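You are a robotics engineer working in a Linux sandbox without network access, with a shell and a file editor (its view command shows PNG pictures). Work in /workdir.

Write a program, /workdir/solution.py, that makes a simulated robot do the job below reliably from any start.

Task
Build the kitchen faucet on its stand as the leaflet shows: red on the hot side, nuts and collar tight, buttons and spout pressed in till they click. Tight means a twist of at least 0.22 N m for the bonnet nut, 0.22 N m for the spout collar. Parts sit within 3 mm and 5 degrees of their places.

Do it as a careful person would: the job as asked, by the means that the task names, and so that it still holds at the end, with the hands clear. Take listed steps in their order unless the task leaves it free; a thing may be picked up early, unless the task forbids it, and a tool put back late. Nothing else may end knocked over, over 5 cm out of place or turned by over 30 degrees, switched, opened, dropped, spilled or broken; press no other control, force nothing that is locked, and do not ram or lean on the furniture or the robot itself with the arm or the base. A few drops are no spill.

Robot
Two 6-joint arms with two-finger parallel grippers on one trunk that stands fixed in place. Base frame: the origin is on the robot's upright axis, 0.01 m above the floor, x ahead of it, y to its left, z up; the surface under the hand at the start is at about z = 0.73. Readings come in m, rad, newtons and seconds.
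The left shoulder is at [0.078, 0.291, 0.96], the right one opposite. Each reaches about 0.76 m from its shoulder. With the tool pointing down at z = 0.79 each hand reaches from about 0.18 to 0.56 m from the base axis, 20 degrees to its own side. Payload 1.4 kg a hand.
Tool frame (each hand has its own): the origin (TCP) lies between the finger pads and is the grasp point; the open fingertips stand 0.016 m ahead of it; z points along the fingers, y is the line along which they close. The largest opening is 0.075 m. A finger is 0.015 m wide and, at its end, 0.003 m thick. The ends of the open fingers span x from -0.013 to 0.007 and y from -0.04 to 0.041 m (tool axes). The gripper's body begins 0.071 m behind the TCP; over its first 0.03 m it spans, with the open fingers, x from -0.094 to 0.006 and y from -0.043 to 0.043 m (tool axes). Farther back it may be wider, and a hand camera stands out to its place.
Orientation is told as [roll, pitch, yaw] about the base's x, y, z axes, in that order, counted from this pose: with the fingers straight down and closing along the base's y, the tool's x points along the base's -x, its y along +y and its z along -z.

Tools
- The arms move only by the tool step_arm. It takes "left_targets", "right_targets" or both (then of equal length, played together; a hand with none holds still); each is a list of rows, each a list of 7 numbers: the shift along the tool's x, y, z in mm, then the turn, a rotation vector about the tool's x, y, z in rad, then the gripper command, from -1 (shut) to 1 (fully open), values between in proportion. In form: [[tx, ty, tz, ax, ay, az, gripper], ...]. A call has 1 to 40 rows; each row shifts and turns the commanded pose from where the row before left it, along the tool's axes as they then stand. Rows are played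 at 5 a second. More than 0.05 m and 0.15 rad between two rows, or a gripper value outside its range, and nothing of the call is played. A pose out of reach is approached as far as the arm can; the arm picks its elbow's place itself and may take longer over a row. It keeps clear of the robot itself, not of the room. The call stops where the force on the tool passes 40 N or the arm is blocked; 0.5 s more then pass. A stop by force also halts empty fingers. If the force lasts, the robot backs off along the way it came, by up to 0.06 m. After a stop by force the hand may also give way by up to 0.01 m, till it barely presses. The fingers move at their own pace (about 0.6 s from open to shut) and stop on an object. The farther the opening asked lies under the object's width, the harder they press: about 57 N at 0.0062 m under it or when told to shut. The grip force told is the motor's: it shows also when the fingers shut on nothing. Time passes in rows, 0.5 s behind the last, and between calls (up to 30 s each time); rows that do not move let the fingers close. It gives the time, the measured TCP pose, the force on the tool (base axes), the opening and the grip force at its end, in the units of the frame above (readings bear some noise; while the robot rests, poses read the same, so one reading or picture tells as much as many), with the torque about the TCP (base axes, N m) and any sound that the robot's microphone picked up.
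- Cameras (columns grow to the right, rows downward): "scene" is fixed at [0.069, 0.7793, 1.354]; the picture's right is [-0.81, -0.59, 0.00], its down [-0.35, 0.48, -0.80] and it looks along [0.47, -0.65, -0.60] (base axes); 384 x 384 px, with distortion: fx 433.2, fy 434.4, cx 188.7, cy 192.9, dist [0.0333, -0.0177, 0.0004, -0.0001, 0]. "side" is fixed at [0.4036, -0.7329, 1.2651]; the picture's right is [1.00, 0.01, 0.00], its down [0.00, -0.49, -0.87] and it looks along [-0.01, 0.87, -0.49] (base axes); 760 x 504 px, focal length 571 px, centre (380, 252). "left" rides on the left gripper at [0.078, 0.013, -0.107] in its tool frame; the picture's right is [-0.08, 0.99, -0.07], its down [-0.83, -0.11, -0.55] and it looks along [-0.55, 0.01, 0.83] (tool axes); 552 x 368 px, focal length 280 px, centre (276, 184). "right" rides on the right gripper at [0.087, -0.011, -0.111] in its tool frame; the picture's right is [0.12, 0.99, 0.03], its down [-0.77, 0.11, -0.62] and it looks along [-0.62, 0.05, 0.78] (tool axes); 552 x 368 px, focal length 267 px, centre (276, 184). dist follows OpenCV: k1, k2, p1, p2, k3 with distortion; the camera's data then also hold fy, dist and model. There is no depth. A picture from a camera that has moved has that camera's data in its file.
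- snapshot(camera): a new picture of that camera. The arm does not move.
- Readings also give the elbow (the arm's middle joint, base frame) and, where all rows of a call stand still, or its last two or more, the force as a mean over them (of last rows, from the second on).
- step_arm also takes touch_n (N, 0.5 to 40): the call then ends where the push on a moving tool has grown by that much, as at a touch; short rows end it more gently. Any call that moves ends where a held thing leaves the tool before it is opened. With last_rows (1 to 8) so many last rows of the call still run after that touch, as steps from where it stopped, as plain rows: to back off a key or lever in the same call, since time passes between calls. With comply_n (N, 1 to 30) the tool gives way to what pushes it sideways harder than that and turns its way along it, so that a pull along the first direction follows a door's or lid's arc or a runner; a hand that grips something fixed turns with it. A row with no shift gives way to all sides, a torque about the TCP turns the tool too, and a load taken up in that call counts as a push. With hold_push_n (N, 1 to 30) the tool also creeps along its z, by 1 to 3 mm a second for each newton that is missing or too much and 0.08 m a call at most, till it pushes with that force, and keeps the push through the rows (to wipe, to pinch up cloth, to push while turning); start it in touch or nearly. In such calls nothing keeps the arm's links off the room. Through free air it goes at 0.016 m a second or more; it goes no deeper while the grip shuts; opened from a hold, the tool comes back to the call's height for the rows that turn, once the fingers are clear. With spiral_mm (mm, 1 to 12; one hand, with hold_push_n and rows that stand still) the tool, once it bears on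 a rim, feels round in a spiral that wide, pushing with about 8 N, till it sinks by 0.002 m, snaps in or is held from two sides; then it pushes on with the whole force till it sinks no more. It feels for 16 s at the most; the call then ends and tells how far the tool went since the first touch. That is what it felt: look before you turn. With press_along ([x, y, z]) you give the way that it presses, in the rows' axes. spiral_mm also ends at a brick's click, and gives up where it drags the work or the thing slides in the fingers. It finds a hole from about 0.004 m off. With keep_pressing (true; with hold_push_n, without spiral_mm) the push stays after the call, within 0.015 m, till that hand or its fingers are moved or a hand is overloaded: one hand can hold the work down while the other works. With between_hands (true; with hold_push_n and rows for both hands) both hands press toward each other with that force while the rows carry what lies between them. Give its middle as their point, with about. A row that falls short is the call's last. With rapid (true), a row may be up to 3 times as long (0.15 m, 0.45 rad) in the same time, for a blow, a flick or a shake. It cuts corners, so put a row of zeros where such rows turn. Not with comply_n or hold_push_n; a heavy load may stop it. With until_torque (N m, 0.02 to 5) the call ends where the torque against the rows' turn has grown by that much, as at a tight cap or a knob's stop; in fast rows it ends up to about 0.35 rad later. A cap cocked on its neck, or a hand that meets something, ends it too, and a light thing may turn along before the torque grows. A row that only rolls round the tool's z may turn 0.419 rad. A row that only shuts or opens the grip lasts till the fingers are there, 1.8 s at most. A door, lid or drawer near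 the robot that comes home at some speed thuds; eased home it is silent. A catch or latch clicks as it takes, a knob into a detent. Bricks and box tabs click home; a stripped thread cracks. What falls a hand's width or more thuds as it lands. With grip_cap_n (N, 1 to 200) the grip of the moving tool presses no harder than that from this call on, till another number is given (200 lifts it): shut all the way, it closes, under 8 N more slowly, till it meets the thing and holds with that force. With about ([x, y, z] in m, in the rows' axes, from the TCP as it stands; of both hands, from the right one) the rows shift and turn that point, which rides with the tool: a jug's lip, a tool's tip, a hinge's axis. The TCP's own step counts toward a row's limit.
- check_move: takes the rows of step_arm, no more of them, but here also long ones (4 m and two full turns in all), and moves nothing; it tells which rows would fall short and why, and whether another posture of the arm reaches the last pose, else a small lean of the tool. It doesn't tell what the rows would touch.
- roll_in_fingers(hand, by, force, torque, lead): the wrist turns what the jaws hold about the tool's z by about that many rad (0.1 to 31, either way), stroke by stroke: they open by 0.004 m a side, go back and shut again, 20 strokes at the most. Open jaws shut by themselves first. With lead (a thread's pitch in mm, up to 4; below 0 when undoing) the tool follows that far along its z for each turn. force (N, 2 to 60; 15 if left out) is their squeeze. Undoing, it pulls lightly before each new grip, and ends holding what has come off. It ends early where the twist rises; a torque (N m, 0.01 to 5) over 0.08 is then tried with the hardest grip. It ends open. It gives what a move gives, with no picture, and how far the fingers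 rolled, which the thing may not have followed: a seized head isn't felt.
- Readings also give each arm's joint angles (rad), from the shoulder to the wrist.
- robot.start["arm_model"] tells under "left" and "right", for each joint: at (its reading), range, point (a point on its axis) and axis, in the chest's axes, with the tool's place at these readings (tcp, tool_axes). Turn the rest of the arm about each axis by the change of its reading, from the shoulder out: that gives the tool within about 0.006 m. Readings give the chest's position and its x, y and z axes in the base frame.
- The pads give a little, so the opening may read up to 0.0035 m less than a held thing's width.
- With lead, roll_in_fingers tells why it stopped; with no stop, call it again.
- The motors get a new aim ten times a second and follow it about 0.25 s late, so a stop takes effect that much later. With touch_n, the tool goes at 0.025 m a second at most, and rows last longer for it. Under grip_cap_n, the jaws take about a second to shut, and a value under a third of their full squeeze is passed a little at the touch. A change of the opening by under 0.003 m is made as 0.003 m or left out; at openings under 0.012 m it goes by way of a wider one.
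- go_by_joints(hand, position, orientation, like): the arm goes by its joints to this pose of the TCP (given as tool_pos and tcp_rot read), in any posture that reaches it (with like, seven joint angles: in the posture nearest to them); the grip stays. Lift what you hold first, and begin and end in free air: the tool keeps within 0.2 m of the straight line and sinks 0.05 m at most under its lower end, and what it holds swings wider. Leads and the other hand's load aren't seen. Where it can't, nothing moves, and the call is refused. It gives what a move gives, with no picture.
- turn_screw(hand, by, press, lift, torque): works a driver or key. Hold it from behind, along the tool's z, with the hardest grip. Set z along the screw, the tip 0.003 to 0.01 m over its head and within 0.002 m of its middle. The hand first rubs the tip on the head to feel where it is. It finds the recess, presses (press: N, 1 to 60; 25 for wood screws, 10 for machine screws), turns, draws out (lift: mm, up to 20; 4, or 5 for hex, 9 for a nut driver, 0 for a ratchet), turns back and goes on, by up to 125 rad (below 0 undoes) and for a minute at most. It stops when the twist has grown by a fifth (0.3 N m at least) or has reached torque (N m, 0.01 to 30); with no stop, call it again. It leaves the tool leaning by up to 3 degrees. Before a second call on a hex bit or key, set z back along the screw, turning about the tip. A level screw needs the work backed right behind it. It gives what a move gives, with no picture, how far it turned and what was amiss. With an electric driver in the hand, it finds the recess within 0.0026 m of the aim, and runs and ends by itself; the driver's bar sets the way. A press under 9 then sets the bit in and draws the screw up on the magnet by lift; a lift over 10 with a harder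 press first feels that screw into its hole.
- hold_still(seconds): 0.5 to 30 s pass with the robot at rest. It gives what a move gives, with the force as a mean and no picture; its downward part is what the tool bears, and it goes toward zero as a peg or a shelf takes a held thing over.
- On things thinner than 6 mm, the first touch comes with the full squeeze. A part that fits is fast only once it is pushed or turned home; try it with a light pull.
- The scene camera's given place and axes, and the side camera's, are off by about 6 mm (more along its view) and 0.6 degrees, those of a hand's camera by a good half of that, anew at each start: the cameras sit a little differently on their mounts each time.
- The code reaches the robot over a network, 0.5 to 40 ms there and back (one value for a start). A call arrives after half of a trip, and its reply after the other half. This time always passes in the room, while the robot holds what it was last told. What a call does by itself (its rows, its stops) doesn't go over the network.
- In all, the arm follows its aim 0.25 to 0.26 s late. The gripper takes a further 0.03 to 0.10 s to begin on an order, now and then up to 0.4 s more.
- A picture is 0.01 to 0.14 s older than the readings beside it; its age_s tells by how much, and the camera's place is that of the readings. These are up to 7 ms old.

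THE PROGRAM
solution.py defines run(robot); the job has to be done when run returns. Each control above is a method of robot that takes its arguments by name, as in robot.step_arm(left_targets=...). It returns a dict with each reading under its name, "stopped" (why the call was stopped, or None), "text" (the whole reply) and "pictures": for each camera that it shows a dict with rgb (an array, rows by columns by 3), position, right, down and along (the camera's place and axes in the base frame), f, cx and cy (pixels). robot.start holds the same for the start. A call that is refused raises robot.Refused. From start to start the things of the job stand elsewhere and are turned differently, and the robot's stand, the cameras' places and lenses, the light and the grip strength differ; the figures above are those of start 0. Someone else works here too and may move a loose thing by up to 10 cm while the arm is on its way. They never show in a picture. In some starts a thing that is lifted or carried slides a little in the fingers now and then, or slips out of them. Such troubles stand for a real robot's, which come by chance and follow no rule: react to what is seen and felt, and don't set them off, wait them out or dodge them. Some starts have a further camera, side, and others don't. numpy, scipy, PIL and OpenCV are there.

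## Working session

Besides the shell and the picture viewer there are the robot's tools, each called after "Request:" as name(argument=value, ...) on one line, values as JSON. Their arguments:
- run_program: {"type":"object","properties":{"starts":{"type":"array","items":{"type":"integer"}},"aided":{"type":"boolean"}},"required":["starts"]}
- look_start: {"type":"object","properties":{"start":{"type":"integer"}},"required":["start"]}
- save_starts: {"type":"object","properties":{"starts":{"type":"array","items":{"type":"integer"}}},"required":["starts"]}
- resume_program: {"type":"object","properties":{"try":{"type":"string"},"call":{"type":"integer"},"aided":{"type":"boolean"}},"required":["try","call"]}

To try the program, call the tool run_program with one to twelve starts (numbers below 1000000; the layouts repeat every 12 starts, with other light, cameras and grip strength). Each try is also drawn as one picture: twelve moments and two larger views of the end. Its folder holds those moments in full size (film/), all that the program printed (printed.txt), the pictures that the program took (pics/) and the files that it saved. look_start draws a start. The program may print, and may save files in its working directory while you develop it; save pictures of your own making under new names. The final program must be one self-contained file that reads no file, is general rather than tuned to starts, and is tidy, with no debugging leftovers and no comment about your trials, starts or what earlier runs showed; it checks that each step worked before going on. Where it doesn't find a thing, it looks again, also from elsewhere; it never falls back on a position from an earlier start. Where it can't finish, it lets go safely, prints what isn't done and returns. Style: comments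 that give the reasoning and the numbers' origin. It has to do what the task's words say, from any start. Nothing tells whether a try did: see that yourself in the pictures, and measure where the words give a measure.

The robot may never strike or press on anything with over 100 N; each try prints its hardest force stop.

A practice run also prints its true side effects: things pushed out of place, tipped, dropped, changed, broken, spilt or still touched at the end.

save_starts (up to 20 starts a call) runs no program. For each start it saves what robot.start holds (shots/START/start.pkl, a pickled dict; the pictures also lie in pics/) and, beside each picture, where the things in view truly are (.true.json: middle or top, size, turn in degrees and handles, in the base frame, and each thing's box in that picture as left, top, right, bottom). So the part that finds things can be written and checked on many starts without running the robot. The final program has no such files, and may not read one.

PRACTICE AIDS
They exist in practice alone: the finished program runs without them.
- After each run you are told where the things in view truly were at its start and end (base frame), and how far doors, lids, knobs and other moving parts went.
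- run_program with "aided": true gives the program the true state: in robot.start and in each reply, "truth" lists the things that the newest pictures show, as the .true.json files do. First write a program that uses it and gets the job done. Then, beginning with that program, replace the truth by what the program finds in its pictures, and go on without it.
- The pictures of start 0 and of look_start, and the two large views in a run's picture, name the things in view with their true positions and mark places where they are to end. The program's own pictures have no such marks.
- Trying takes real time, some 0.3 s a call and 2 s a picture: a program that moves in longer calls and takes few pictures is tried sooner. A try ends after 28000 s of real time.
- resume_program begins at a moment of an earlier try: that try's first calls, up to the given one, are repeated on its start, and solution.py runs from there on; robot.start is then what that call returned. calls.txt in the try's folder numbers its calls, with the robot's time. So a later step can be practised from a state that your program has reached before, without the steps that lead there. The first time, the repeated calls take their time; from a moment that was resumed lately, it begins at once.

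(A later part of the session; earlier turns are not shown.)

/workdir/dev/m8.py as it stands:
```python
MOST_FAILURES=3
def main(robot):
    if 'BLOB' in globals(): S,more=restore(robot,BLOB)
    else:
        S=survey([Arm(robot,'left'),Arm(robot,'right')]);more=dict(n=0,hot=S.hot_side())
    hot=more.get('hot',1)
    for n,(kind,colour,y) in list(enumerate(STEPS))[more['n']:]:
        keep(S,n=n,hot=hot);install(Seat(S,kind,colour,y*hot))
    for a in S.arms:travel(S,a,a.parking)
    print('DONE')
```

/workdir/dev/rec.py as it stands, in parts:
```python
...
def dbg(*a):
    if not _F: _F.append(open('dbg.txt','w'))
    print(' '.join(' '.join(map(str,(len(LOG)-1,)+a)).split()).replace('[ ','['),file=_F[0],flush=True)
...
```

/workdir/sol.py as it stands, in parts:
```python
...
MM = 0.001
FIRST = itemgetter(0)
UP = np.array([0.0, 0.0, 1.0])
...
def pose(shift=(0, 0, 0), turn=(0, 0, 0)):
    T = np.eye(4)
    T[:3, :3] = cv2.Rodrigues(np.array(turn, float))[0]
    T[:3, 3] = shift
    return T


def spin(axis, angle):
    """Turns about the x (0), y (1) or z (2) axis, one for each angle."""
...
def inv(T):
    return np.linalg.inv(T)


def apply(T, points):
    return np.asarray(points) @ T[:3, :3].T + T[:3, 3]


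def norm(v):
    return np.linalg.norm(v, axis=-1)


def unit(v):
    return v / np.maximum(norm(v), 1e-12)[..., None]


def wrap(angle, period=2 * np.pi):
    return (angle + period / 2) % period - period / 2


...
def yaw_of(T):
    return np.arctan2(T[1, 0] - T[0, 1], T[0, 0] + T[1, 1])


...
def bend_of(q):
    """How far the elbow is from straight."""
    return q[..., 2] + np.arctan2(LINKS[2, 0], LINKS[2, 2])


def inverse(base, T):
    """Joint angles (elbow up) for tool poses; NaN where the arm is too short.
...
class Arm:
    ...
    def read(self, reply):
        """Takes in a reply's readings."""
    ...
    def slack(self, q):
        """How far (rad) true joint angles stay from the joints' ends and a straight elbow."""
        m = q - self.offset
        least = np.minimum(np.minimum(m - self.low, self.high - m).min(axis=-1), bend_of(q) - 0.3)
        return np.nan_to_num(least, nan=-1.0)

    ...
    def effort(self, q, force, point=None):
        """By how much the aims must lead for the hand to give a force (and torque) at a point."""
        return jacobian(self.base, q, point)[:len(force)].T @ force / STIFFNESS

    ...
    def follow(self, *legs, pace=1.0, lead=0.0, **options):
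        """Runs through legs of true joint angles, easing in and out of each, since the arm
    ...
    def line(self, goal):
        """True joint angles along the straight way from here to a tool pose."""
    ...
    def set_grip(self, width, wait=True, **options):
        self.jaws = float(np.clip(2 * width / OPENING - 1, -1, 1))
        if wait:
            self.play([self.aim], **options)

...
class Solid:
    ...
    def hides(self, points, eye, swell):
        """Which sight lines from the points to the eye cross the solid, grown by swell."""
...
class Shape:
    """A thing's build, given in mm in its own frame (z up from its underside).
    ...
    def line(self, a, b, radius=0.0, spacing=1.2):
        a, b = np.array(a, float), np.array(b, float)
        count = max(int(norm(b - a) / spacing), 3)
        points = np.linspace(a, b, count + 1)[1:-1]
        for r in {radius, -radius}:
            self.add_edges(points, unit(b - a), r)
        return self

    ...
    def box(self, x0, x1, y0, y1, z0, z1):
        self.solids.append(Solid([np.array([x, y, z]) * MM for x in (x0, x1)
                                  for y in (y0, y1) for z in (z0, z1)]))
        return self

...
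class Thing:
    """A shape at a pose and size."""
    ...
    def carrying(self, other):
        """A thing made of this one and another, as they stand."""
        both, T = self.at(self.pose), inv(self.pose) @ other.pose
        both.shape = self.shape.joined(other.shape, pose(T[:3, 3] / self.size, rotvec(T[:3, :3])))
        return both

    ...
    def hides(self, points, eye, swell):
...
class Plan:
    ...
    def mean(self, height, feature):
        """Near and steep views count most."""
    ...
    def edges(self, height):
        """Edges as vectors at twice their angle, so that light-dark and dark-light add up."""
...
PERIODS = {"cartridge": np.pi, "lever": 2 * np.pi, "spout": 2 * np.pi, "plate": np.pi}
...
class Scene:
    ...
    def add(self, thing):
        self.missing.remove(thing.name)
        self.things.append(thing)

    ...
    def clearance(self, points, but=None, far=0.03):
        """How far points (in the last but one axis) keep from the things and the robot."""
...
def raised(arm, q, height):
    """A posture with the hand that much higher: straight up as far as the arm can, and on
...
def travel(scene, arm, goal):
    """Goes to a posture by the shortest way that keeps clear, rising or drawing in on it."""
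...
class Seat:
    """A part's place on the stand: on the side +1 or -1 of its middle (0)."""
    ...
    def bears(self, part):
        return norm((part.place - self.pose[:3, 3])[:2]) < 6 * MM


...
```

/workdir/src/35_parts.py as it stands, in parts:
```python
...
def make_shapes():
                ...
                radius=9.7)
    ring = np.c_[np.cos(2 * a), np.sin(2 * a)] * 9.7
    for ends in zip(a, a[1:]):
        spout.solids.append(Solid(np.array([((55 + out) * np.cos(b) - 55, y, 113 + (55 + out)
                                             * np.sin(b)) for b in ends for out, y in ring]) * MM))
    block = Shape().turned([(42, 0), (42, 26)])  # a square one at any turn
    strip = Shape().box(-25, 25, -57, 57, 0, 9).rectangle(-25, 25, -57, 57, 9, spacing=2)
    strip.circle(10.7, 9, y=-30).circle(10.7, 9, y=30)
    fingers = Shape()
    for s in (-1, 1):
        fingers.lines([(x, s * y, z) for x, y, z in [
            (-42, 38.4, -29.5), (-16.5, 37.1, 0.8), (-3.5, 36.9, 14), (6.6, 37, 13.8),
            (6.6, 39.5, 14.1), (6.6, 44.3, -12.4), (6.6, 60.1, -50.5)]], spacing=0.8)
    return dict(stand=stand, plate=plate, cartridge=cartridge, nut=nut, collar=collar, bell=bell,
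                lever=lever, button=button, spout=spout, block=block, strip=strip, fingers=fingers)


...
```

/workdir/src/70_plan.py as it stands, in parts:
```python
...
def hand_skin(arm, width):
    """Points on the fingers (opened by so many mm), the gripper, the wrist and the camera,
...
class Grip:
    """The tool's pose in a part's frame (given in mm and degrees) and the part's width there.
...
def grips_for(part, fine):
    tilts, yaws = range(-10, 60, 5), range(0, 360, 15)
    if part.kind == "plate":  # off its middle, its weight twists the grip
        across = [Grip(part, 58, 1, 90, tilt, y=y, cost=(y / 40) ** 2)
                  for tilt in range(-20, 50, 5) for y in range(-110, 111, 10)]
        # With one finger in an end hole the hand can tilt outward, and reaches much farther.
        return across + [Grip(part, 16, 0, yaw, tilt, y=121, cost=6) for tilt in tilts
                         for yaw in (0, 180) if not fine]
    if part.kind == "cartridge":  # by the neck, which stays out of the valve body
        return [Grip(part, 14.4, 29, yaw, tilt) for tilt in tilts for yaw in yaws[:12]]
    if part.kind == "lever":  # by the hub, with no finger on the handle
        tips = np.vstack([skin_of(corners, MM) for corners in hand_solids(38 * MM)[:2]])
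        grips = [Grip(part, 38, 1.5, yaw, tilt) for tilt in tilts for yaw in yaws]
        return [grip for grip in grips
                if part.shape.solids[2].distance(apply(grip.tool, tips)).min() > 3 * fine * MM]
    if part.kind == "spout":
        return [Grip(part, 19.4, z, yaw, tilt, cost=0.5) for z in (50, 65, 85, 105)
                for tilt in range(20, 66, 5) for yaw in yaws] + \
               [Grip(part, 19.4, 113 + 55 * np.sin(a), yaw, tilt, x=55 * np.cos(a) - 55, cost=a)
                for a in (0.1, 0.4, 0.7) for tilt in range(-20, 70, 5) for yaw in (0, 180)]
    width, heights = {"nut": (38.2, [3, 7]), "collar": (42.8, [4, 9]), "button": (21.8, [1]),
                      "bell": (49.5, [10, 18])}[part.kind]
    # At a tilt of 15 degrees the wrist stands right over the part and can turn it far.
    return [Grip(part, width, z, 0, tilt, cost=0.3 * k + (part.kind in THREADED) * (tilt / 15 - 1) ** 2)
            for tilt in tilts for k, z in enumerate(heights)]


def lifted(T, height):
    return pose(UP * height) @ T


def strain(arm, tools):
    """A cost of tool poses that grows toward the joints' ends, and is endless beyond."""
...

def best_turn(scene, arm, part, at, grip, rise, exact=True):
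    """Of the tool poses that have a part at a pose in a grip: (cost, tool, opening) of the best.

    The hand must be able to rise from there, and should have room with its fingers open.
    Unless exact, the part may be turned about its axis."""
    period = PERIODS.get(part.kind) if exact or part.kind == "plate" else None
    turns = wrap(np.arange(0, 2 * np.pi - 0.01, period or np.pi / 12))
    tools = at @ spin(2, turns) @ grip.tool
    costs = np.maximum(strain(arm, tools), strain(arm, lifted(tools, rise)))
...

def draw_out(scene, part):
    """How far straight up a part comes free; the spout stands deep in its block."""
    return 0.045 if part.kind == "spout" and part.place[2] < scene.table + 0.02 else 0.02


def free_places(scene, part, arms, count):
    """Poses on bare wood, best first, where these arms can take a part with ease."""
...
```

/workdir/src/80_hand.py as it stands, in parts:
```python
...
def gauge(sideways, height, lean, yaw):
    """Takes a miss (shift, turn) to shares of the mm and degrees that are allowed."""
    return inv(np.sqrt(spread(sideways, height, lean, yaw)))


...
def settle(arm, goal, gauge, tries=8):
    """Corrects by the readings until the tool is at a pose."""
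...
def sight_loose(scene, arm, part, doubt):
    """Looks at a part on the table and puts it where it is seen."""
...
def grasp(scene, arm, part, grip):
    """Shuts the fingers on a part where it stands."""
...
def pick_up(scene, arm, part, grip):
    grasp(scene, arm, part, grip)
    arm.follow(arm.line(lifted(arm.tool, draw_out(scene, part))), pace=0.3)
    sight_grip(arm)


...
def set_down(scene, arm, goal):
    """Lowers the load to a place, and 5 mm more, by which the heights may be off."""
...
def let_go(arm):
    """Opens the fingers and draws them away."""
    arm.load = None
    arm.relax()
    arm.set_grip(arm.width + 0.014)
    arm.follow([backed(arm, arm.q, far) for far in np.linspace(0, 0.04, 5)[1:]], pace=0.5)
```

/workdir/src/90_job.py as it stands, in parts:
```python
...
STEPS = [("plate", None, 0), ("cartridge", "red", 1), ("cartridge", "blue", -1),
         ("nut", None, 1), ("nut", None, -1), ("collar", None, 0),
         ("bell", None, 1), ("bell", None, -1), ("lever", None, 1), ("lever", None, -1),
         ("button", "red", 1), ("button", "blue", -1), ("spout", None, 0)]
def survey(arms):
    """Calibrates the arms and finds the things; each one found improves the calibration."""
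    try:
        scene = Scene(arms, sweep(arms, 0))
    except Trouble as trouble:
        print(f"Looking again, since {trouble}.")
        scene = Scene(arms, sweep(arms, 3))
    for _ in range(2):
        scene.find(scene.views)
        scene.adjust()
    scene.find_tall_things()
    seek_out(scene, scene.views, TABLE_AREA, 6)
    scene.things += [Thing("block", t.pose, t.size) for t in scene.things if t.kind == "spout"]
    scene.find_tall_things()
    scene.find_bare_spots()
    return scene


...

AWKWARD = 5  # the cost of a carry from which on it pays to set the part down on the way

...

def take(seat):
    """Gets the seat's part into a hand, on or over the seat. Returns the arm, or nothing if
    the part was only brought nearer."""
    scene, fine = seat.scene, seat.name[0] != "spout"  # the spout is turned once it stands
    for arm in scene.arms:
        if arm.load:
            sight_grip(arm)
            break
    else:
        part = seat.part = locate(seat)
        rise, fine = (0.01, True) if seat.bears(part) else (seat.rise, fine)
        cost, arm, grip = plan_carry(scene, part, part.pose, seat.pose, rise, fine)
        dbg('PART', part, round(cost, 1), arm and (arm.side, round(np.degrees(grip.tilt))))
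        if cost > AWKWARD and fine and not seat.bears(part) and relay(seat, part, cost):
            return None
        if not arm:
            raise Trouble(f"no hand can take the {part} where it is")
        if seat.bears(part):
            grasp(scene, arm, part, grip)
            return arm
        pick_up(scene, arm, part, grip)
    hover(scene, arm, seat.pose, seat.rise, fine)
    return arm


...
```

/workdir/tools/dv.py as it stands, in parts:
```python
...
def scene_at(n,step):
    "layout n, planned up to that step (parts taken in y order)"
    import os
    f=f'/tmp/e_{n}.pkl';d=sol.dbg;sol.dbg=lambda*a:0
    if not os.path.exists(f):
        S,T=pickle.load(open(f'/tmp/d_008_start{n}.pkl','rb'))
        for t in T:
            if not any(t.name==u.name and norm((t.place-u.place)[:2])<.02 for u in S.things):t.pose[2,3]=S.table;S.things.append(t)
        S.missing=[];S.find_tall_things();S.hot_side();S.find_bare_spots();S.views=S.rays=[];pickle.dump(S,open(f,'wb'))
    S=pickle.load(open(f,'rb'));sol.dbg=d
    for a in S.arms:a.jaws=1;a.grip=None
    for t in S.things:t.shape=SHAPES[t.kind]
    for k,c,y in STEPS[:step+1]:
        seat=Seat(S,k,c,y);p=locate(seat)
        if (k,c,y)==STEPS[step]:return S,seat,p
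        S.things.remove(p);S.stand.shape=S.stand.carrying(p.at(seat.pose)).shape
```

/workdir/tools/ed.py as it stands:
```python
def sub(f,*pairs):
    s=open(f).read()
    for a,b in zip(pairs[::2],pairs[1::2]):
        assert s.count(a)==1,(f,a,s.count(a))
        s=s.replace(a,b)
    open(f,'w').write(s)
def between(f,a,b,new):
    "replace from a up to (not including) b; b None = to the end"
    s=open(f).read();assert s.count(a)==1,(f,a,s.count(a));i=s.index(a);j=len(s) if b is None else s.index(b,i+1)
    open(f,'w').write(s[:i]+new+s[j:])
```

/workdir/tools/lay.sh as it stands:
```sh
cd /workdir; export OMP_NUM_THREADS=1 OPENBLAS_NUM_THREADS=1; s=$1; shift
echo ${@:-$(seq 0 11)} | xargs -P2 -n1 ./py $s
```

View /workdir/v/a.png

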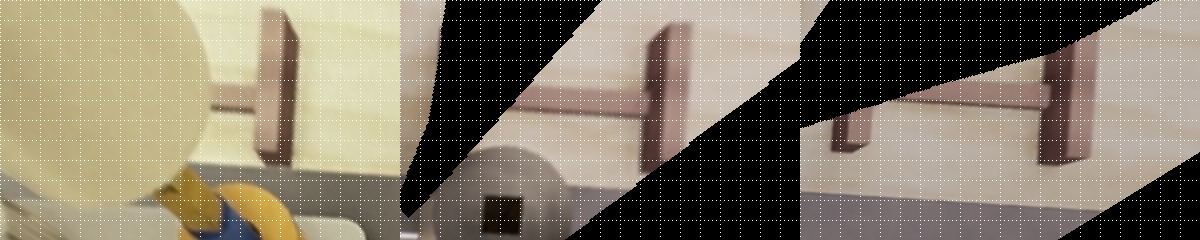

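```bash
cd /workdir && cat > /tmp/e.py <<'E'
from ed import *
sub('src/35_parts.py','''    fingers = Shape()
''','''    rest = Shape().box(-35, 35, -57, -45, 0, 12).box(-35, 35, 45, 57, 0, 12).box(-6, 6, -45, 45, 0, 6)
    fingers = Shape()
''','block=block, strip=strip, fingers=fingers)','block=block, strip=strip, rest=rest,\n                fingers=fingers)')
f='src/70_plan.py'
between(f,'def best_turn','def draw_out','''def crowding(scene, arm, part, tool, away, opening):
    """A cost for want of room round a hand that comes to a pose against the direction away."""
    skin = hand_skin(arm, opening)
    tips, back = skin[skin[:, 2] >= -0.045], skin[skin[:, 2] < -0.045]
    room = min(scene.clearance(apply(tool, tips), part), apply(tool, back)[:, 2].min() - scene.table)
    for distance in (0, 0.02, 0.04):
        if room > -MM:
            room = min(room, scene.clearance(apply(tool, back + distance * away), part) - 4 * MM)
    return (max(8 * MM - room, 0) / (3 * MM)) ** 2 if room > -MM else np.inf


def best_turn(scene, arm, part, at, grip, rise, exact=True, limit=np.inf):
    """Of the tool poses that have a part at a pose in a grip: (cost, tool, opening) of the best.

    The hand must be able to rise from there, and should have room with its fingers open.
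    Unless exact, the part may be turned about its axis."""
    @cache
    def own_cost(opening):
        skin = hand_skin(arm, opening)
        room = part.at(inv(grip.tool)).distance(skin)
        behind = room[skin[:, 2] < -0.045].min()
        return (max(9 * MM - behind, 0) / (3 * MM)) ** 2 if room.min() > 2 * MM else np.inf

    period = PERIODS.get(part.kind) if exact or part.kind == "plate" else None
    turns = wrap(np.arange(0, 2 * np.pi - 0.01, period or np.pi / 12))
    tools = at @ spin(2, turns) @ grip.tool
    costs = np.maximum(strain(arm, tools), strain(arm, lifted(tools, rise)))
    costs += (part.kind == "spout") * turns ** 2
    foot = (inv(grip.tool @ arm.mount) @ [0, 0, -0.015, 1])[1:3]  # must be in the picture
    costs += (max(abs(foot[0] / foot[1]) - 0.45, 0) / 0.1) ** 2
    best, others = (np.inf, None, None), [thing for thing in scene.things if thing is not part]
    for k, (spare, cost) in product(np.argsort(costs), ((20, 0), (12, 0.5), (7, 1.5))):
        cost, opening = cost + costs[k], min(round(grip.width / MM + spare), 75)
        if cost < limit:
            cost += own_cost(opening)
        if cost < limit:
            cost += crowding(scene, arm, part, tools[k], grip.away, opening)
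        if cost < limit:
            marks = apply(tools[k] @ inv(grip.tool), part.shape.edges[::12, :3] * part.size)
            eye = (tools[k] @ arm.mount)[:3, 3]
            cost += 20 * np.any([thing.hides(marks, eye, -MM) for thing in others], axis=0).mean() ** 3
        if cost < limit:
            best, limit = (cost, tools[k], opening * MM), cost
    return best


def plan_carry(scene, part, start, goal, rise, fine=True, exact=False, limit=40):
    """The best way to take a part at one pose and have it at another in the same grip, as
    (cost, arm, grip). For fine work the camera has to look steeply down."""
    best = (np.inf, None, None)
    for grip in sorted(grips_for(part, fine), key=lambda grip: grip.cost + abs(grip.tilt)):
        for arm in scene.arms:
            cost = grip.cost + (grip.tilt / (0.4 if fine else 1.0)) ** 4
            for at, up, same, weight in ((goal, rise, fine or exact, 1 + fine),
                                         (start, draw_out(scene, part), True, 1)):
                if cost < limit and at is not None:
                    cost += weight * best_turn(scene, arm, part, at, grip, up, same,
                                               (limit - cost) / weight)[0]
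            if cost < limit:
                best, limit = (cost, arm, grip), cost
    return best


def ease_of(scene, part, at, limit=40):
    """The cost of just taking a part at a pose."""
    return plan_carry(scene, part, at, None, 0, False, limit=limit)[0]


def plan_slide(scene, part, limit):
    """The best way to slide a part, with the shut fingertips on its top, to where it can be
    taken: (cost, arm, tool pose, shift)."""
    best, top = (np.inf, None, None, None), part.shape.skin[:, 2].max() / MM
    tools = np.array([part.pose @ Grip(part, 0, top, yaw, tilt).tool
                      for yaw in range(0, 360, 15) for tilt in range(-10, 60, 5)])

    def hand_cost(arm, tool):
        cost = float(strain(arm, tool))
        return cost + crowding(scene, arm, part, tool, tool[2, :3], 0) if cost < limit else np.inf

    hands = sorted([(hand_cost(arm, tool) + tool[2, 2] + 1, arm, tool) for arm in scene.arms
                    for tool in tools[np.isfinite(strain(arm, tools))]], key=FIRST)[:30]
    body = apply(part.pose, part.shape.skin * part.size)
    for length, angle in product((0.015, 0.025, 0.04), np.arange(12) * np.pi / 6):
        shift = length * np.array([np.cos(angle), np.sin(angle), 0])
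        room = scene.clearance(body + np.linspace(0, 1, 5)[:, None, None] * shift, part)
        if not hands or room[1:].min() < min(room[0], 3 * MM):
            continue
        cost, arm, tool = min([((cost + hand_cost(arm, pose(shift) @ tool)) / 4 + 40 * length, arm, tool)
                               for cost, arm, tool in hands], key=FIRST)
        if cost < limit:
            cost += ease_of(scene, part, pose(shift) @ part.pose, limit - cost)
        if cost < limit:
            best, limit = (cost, arm, tool, shift), cost
    return best


''')
sub(f,'Grip(part, 58, 1, 90,','Grip(part, 58, 2.5, 90,')
f='src/80_hand.py'
s=open(f).read()+'''

def slide(scene, arm, part, tool, shift):
    """Presses the shut fingertips on a part and draws it over the table."""
    to_tool = tool[:3, 3] - part.place

    def over(height):
        return pose(part.place + to_tool - tool[:3, 3] + UP * height) @ tool

    arm.grip = None
    arm.set_grip(0, wait=False)
    travel(scene, arm, raised(arm, inverse(arm.base, tool), 0.035))
    for doubt in (4, 2, 2):
        sight_loose(scene, arm, part, doubt)
        if doubt > 2:
            arm.follow(arm.line(over(7 * MM)))
        settle(arm, over(4 * MM), gauge(1.5, 3, 3, 3), 4)
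    goal = over(-2 * MM)
    press = arm.effort(arm.q, -UP * 4)
    arm.follow(arm.line(goal), pace=0.1, lead=press)
    arm.follow(arm.line(pose(shift) @ goal), pace=0.08, lead=press + arm.effort(arm.q, 2 * unit(shift)))
    slid = (arm.tool - goal)[:3, 3] * [1, 1, 0]
    arm.follow([raised(arm, arm.q, height) for height in (0.01, 0.02, 0.03)], pace=0.5)
    part.pose = pose(slid) @ part.pose
    dbg('SLIDE', shift * 1000, slid * 1000)
    sight_loose(scene, arm, part, 5)


def swivel(scene, arm, spout, grip, turn):
    """Turns the spout where it stands."""
    grasp(scene, arm, spout, grip)
    upright = pose((arm.tool @ arm.hold)[:3, 3])
    arm.follow([q for q in inverse(arm.base, upright @ spin(2, np.linspace(0, turn, 9)[1:])
                                   @ inv(upright) @ arm.tool) if arm.slack(q) > -0.1], pace=0.4)
    spout.pose = pose(spout.place, UP * yaw_of(arm.tool @ arm.hold))
    scene.things.append(spout)
    let_go(arm)
''';open(f,'w').write(s)
f='src/90_job.py'
between(f,'AWKWARD = 5','def take(seat)','''AWKWARD = 5  # the cost from which on it may pay to move a part before it is fitted


def make_way(scene, cost_now, limit):
    """Turns the spout in its block if that brings some cost under a limit."""
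    best = (limit, None)
    for spout in [thing for thing in scene.things if thing.kind == "spout"]:
        stands = spout.pose
        for turn in np.radians([45, -45, 70, -70]):
            spout.pose = goal = stands @ spin(2, turn)
            then = cost_now(best[0])
            spout.pose = stands
            if then < best[0]:
                cost, arm, grip = plan_carry(scene, spout, stands, goal, 0, False, True)
                best = min(best, (then + cost / 4, arm, spout, grip, turn), key=FIRST)
    if best[1]:
        dbg('MAKE WAY', round(best[0], 1), best[1].side, round(np.degrees(best[3].tilt)), np.degrees(best[4]))
        swivel(scene, *best[1:])
    return bool(best[1])


def set_free(scene, part):
    """Makes room round a part that is hard to take. False if there is no need or no way."""
    cost = min(ease_of(scene, part, part.pose), 40)
    if cost < AWKWARD + 2:
        return False
    if make_way(scene, lambda limit: ease_of(scene, part, part.pose, limit), cost - 4):
        return True
    if part.kind in ("cartridge", "plate"):  # the one would topple, the other leave its rest
        return False
    cost, arm, tool, shift = plan_slide(scene, part, cost - 4)
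    if arm:
        dbg('FREE', round(cost, 1), arm.side, round(np.degrees(np.arccos(-tool[2, 2]))), shift * 1000, bend_of(inverse(arm.base, tool)).round(2))
        slide(scene, arm, part, tool, shift)
    return bool(arm)


def relay(seat, part, cost):
    """Moves a part to a place from which either hand can fit it at less than that cost."""
    scene = seat.scene
    nearest = [min(scene.arms, key=lambda arm: norm(arm.foot - place))
               for place in (part.place, seat.pose[:3, 3])]
    for place in free_places(scene, part, nearest, 3):
        first, arm, grip = plan_carry(scene, part, part.pose, place, 0.03, False)
        if arm:
            there = best_turn(scene, arm, part, place, grip, 0.03, False)[1] @ inv(grip.tool)
            second = plan_carry(scene, part, there, seat.pose, seat.rise)[0]
            if first + second < cost - 2.5:
                dbg('RELAY', place[:2, 3] * 1000, arm.side, round(np.degrees(grip.tilt)), round(first, 1), round(second, 1))
                pick_up(scene, arm, part, grip)
                set_down(scene, arm, place)
                return True
    return False


''')
sub(f,'''        if cost > AWKWARD and fine and not seat.bears(part) and relay(seat, part, cost):
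            return None
''','''        if cost > AWKWARD and part.kind == "spout":
            if make_way(scene, lambda limit: plan(limit)[0], min(cost, 40) - 4):
                return None
        elif cost > AWKWARD and not seat.bears(part):
            if set_free(scene, part) or relay(seat, part, cost):
                return None
''','''        cost, arm, grip = plan_carry(scene, part, part.pose, seat.pose, rise, fine)
''','''
        def plan(limit):
            return plan_carry(scene, part, part.pose, seat.pose, rise, fine, limit=limit)

        cost, arm, grip = plan(60)
''','''    scene.things += [Thing("block", t.pose, t.size) for t in scene.things if t.kind == "spout"]
''','''    under = {"spout": "block", "plate": "rest"}
    scene.things += [Thing(under[t.kind], lifted(t.pose, scene.table - t.place[2]), t.size)
                     for t in scene.things if t.kind in under]
''')
sub('src/70_plan.py','y=121, cost=6)','y=121, cost=3)')
sub('tools/dv.py','''    for k,c,y in STEPS[:step+1]''','''    S.things+=[Thing('rest',lifted(t.pose,-.012),t.size) for t in S.things if t.kind=='plate']
    for k,c,y in STEPS[:step+1]''')
E
PYTHONPATH=tools python3 /tmp/e.py; tools/build.sh dev/m8.py
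cat > /tmp/pl.py <<'E'
from dv import *
import time
n=int(sys.argv[1]);S=scene_at(n,0)[0];out=[];t0=time.time()
def d(*a):
    if a[0]=='PART':
        if a[2]>5 or a[1].kind=='spout':out.append(f'{str(a[1])[-6:]} {a[2]} {a[3] and a[3][0][0]+str(a[3][1])};')
    elif a[0]=='RELAY':out.append(f'[{a[2][0]}{a[3]} {a[4]}+{a[5]}]')
    else:out.append('<'+' '.join(map(str,a))+'>')
sol.dbg=d
def pu(S,arm,part,grip):S.things.remove(part);arm.load=part;arm.grip=grip
def hv(S,arm,place,rise,exact):p=arm.load;p.pose=best_turn(S,arm,p,place,arm.grip,rise,exact)[1]@inv(arm.grip.tool)
def sd(S,arm,place):hv(S,arm,place,.03,False);S.things.append(arm.load);arm.load=None
def sl(S,arm,p,tool,shift):p.pose=pose(shift)@p.pose
def sw(S,arm,p,g,t):p.pose=p.pose@spin(2,t)
sol.pick_up=sol.grasp=pu;sol.set_down=sd;sol.hover=hv;sol.slide=sl;sol.swivel=sw
for k,c,y in STEPS+STEPS[-1:]:
    seat=Seat(S,k,c,y)
    try:
        for _ in range(5):
            arm=take(seat)
            if arm:arm.load=None;break
    except Trouble as e:out.append(str(e))
    if k=='spout':S.things.append(seat.part)
    else:S.stand.shape=S.stand.carrying(Thing(k,seat.pose,S.size)).shape
print(n,*out,round(time.time()-t0),flush=True)
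E
timeout 570 tools/lay.sh /tmp/pl.py 0 1 7 8 10 6 2>&1 | tail -30
```

```text
0 plate 12.5 l-15; bell 7.1 l35; [r25 0.0+0.4] lever 8.3 l5; [l15 0.0+0.9] button 12.4 l0; <FREE 1.2 left 5 [ 0. 15.  0.] 0.75> spout 4.5 r60; spout 0.3 l10; 34
1 plate 51.2 l45; [l20 5.5+8.9] plate 8.9 l-5; tridge 9.2 l25; [l50 1.3+2.3] nut 14.1 l40; [l40 4.4+1.3] lever inf None; <MAKE WAY 3.1 right 55 -70.0> lever inf None; [r50 1.8+0.7] spout 5.8 r55; spout 2.5 l20; 61
7 plate inf None; [l35 3.5+8.6] plate 8.6 l-5; bell inf None; [r55 2.1+0.4] bell 6.0 r35; [r0 0.0+0.6] lever inf None; [l50 2.9+0.5] button 11.7 l35; [l35 3.7+2.8] spout 2.8 r65; spout 0.8 l15; 38
8 plate 8.6 l-5; bell inf None; no hand can take the bell where it is button 8.1 l-5; spout 10.4 l65; spout 0.1 l0; 46
10 plate inf None; [l25 4.9+9.1] plate 9.1 l-10; tridge 5.2 l25; nut 20.9 l45; [l45 5.3+1.3] bell 7.6 l35; [r-5 0.0+0.4] button inf None; <FREE 28.6 left 15 [20.  34.6  0. ] 0.54> button 26.1 l20; <FREE 2.5 left 25 [34.6 20.   0. ] 0.89> button 5.6 l30; [l30 0.1+2.6] spout 2.8 r60; spout 0.8 l20; 56
6 plate 15.9 l-20; [l20 3.0+8.9] plate 8.9 l-10; collar 9.0 l35; [l40 3.0+0.5] bell 6.5 l35; [r35 0.1+0.4] lever 7.7 l35; [l40 0.2+0.1] button 25.4 l10; <FREE 4.6 left 30 [ 20.  -34.6   0. ] 0.96> button 6.7 l20; spout 3.9 r60; spout 0.3 l10; 55
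```

```bash
cd /workdir && cat > tools/lint.py <<'E'
import symtable,builtins,sys,ast,re
src=open(sys.argv[1]).read();top=symtable.symtable(src,'x','exec');G={s.get_name() for s in top.get_symbols() if s.is_assigned() or s.is_imported() or s.is_namespace()};used=set()
def walk(t):
    for s in t.get_symbols():
        if s.is_global() and s.is_referenced():
            used.add(s.get_name())
            if s.get_name() not in G and not hasattr(builtins,s.get_name()) and s.get_name() not in('dbg','note','truth'):print('undefined',s.get_name(),'in',t.get_name())
    for c in t.get_children():walk(c)
walk(top);print('unused',G-used)
T=ast.parse(src);A={n.attr for n in ast.walk(T) if isinstance(n,ast.Attribute) and isinstance(n.ctx,ast.Load)}
D={n.attr for n in ast.walk(T) if isinstance(n,ast.Attribute) and isinstance(n.ctx,ast.Store)}|{f.name for c in ast.walk(T) if isinstance(c,ast.ClassDef) for f in c.body if isinstance(f,ast.FunctionDef)}
print('unread',{d for d in D-A if d[0]!='_'})
print('unset',{n.attr for n in ast.walk(T) if isinstance(n,ast.Attribute) and isinstance(n.value,ast.Name) and n.value.id in('self','arm','scene','seat','part','grip','view','thing')}-D)
E
python3 tools/lint.py sol.py
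```

```text
unused {'install', 'survey', 'lean_of', 'Seat', 'Arm'}
unread {'wood', 'force', 'reply', 'hot_side'}
unset set()
```

Request:
run_program(starts=[0,1,7,10], aided=true)

```text
start 0: the program ran to its end; ended at 2028 s after 1386 calls; force stops 0; side effects: fct spout is still touched; picture: runs/029_start0/film.png
truly, at the start (base frame, m): deck plate middle [0.591, 0.14, 0.748], turned -79.0 degrees; hot cartridge middle [0.318, 0.411, 0.761], turned 73.0 degrees; trim bell middle [0.548, -0.078, 0.747], turned -118.0 degrees; faucet lever middle [0.342, 0.079, 0.738], turned 149.0 degrees; cold cartridge middle [0.525, 0.473, 0.761], turned -48.0 degrees; trim bell middle [0.397, -0.263, 0.747], turned 13.0 degrees; faucet lever middle [0.37, -0.053, 0.738], turned 108.0 degrees; bonnet nut middle [0.229, 0.372, 0.739], turned -168.0 degrees; hot button middle [0.532, 0.294, 0.736], turned -15.0 degrees; bonnet nut middle [0.386, 0.131, 0.739], turned -21.0 degrees; cold button middle [0.486, 0.432, 0.736], turned -110.0 degrees; spout collar middle [0.408, 0.36, 0.743], turned -81.0 degrees; gooseneck spout middle [0.637, -0.205, 0.821], turned -173.0 degrees
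truly, at the end (base frame, m): deck plate middle [0.476, 0.141, 0.778], turned -83.0 degrees; hot cartridge middle [0.463, 0.243, 0.809], turned 97.0 degrees; trim bell middle [0.463, 0.242, 0.8], turned -37.0 degrees; faucet lever middle [0.46, 0.269, 0.825], turned 97.0 degrees; cold cartridge middle [0.489, 0.041, 0.809], turned -83.0 degrees; trim bell middle [0.488, 0.041, 0.8], turned 42.0 degrees; faucet lever middle [0.492, 0.015, 0.825], turned -83.0 degrees; bonnet nut middle [0.463, 0.243, 0.802], turned 72.0 degrees; hot button middle [0.463, 0.244, 0.84], turned -39.0 degrees; bonnet nut middle [0.489, 0.042, 0.799], turned 127.0 degrees; cold button middle [0.489, 0.04, 0.84], turned -162.0 degrees; spout collar middle [0.476, 0.142, 0.798], turned 110.0 degrees; gooseneck spout middle [0.423, 0.13, 0.913], turned -82.0 degrees; leaflet middle [0.789, 0.292, 0.859], turned -74.0 degrees
ort of its seat")
<run_path>.Trouble: the spout sticks -23 mm short of its seat

start 1: the program ran to its end; ended at 3056 s after 1869 calls; force stops 1, the hardest at 42 N; side effects: fct lever0 is still touched; picture: runs/029_start1/film.png
truly, at the start (base frame, m): deck plate middle [0.61, 0.041, 0.752], turned -86.0 degrees; hot cartridge middle [0.429, 0.2, 0.765], turned -2.0 degrees; trim bell middle [0.409, 0.427, 0.751], turned 92.0 degrees; faucet lever middle [0.658, -0.171, 0.742], turned -84.0 degrees; cold cartridge middle [0.384, 0.283, 0.765], turned -174.0 degrees; trim bell middle [0.438, -0.297, 0.751], turned 77.0 degrees; faucet lever middle [0.35, 0.061, 0.742], turned 110.0 degrees; bonnet nut middle [0.697, 0.403, 0.743], turned 101.0 degrees; hot button middle [0.474, 0.266, 0.74], turned 54.0 degrees; bonnet nut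 middle [0.5, 0.318, 0.743], turned 116.0 degrees; cold button middle [0.447, 0.291, 0.74], turned -150.0 degrees; spout collar middle [0.39, -0.174, 0.747], turned -42.0 degrees; gooseneck spout middle [0.571, -0.304, 0.825], turned 175.0 degrees
truly, at the end (base frame, m): deck plate middle [0.487, 0.069, 0.782], turned -95.0 degrees; hot cartridge middle [0.497, 0.171, 0.813], turned 86.0 degrees; trim bell middle [0.497, 0.17, 0.805], turned 58.0 degrees; faucet lever middle [0.486, -0.056, 0.892], turned -94.0 degrees; cold cartridge middle [0.479, -0.032, 0.817], turned 148.0 degrees; trim bell middle [0.479, -0.032, 0.805], turned 102.0 degrees; faucet lever middle [0.499, 0.196, 0.829], turned 86.0 degrees; bonnet nut middle [0.497, 0.171, 0.804], turned 139.0 degrees; hot button middle [0.474, 0.266, 0.74], turned 54.0 degrees; bonnet nut middle [0.48, -0.031, 0.806], turned -71.0 degrees; cold button middle [0.447, 0.291, 0.74], turned -150.0 degrees; spout collar middle [0.488, 0.07, 0.801], turned 49.0 degrees; gooseneck spout middle [0.619, -0.341, 0.825], turned 109.0 degrees; leaflet middle [0.801, 0.136, 0.858], turned -98.0 degrees
f"the {self.part} does not go on")
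<run_path>.Trouble: the lever does not go on

start 7: the program ran to its end; ended at 1662 s after 722 calls; force stops 0; side effects: none; picture: runs/029_start7/film.png
truly, at the start (base frame, m): deck plate middle [0.642, 0.163, 0.748], turned -106.0 degrees; hot cartridge middle [0.305, 0.312, 0.761], turned 32.0 degrees; trim bell middle [0.403, -0.267, 0.747], turned -63.0 degrees; faucet lever middle [0.484, -0.065, 0.738], turned -160.0 degrees; cold cartridge middle [0.417, 0.324, 0.761], turned -42.0 degrees; trim bell middle [0.713, -0.057, 0.747], turned -67.0 degrees; faucet lever middle [0.427, 0.136, 0.738], turned -99.0 degrees; bonnet nut middle [0.507, 0.425, 0.739], turned 148.0 degrees; hot button middle [0.537, 0.506, 0.736], turned 69.0 degrees; bonnet nut middle [0.408, 0.391, 0.739], turned -39.0 degrees; cold button middle [0.677, 0.365, 0.736], turned 146.0 degrees; spout collar middle [0.362, 0.2, 0.743], turned 5.0 degrees; gooseneck spout middle [0.603, -0.183, 0.821], turned 176.0 degrees
truly, at the end (base frame, m): deck plate middle [0.514, 0.191, 0.778], turned -94.0 degrees; hot cartridge middle [0.522, 0.29, 0.809], turned 86.0 degrees; trim bell middle [0.261, -0.08, 0.747], turned -78.0 degrees; faucet lever middle [0.484, -0.065, 0.738], turned -160.0 degrees; cold cartridge middle [0.508, 0.088, 0.809], turned -92.0 degrees; trim bell middle [0.522, 0.291, 0.801], turned 26.0 degrees; faucet lever middle [0.427, 0.136, 0.738], turned -99.0 degrees; bonnet nut middle [0.522, 0.29, 0.798], turned -56.0 degrees; hot button middle [0.537, 0.506, 0.736], turned 69.0 degrees; bonnet nut middle [0.508, 0.088, 0.8], turned -99.0 degrees; cold button middle [0.677, 0.365, 0.736], turned 146.0 degrees; spout collar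 middle [0.515, 0.189, 0.8], turned -177.0 degrees; gooseneck spout middle [0.603, -0.183, 0.821], turned 176.0 degrees
t.name[0]} is not to be found")
<run_path>.Trouble: the bell is not to be found

start 10: the program ran to its end; ended at 1912 s after 1073 calls; force stops 1, the hardest at 41 N; side effects: fct lever1 is still touched; picture: runs/029_start10/film.png
truly, at the start (base frame, m): deck plate middle [0.626, 0.062, 0.75], turned -87.0 degrees; hot cartridge middle [0.388, 0.062, 0.761], turned 49.0 degrees; trim bell middle [0.466, -0.175, 0.748], turned -134.0 degrees; faucet lever middle [0.337, -0.09, 0.74], turned 119.0 degrees; cold cartridge middle [0.613, 0.445, 0.761], turned 157.0 degrees; trim bell middle [0.568, -0.417, 0.748], turned 80.0 degrees; faucet lever middle [0.322, -0.231, 0.74], turned -171.0 degrees; bonnet nut middle [0.521, 0.344, 0.741], turned -127.0 degrees; hot button middle [0.574, 0.145, 0.737], turned 8.0 degrees; bonnet nut middle [0.714, 0.395, 0.741], turned -109.0 degrees; cold button middle [0.364, 0.206, 0.737], turned 79.0 degrees; spout collar middle [0.508, 0.492, 0.744], turned -73.0 degrees; gooseneck spout middle [0.518, -0.299, 0.819], turned 167.0 degrees
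truly, at the end (base frame, m): deck plate middle [0.489, 0.086, 0.778], turned -103.0 degrees; hot cartridge middle [0.511, 0.179, 0.807], turned 75.0 degrees; trim bell middle [0.511, 0.179, 0.799], turned -104.0 degrees; faucet lever middle [0.517, 0.203, 0.822], turned 75.0 degrees; cold cartridge middle [0.468, -0.01, 0.807], turned 75.0 degrees; trim bell middle [0.468, -0.009, 0.799], turned 126.0 degrees; faucet lever middle [0.466, -0.036, 0.849], turned -106.0 degrees; bonnet nut middle [0.467, -0.01, 0.797], turned 154.0 degrees; hot button middle [0.574, 0.145, 0.737], turned 8.0 degrees; bonnet nut middle [0.511, 0.179, 0.797], turned 121.0 degrees; cold button middle [0.364, 0.206, 0.737], turned 79.0 degrees; spout collar middle [0.489, 0.085, 0.797], turned -177.0 degrees; gooseneck spout middle [0.518, -0.299, 0.819], turned 167.0 degrees; leaflet middle [0.824, 0.051, 0.855], turned -93.0 degrees
short of its seat")
<run_path>.Trouble: the lever sticks 6 mm short of its seat
```

```bash
cd /workdir && wc -l src/* && ls && ls tries 2>/dev/null | tail -20
```

```text
    24 src/00_head.py
   129 src/10_kin.py
   204 src/20_arm.py
   149 src/30_shapes.py
    63 src/35_parts.py
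    95 src/40_view.py
   189 src/50_fit.py
   116 src/55_calib.py
   356 src/60_find.py
   196 src/70_plan.py
   164 src/75_move.py
   196 src/80_hand.py
   307 src/85_fitting.py
   174 src/90_job.py
  2362 total
__pycache__
dev
lib0.py
pics
py
runs
shots
sol.py
solution.py
src
start0
tools
v
```

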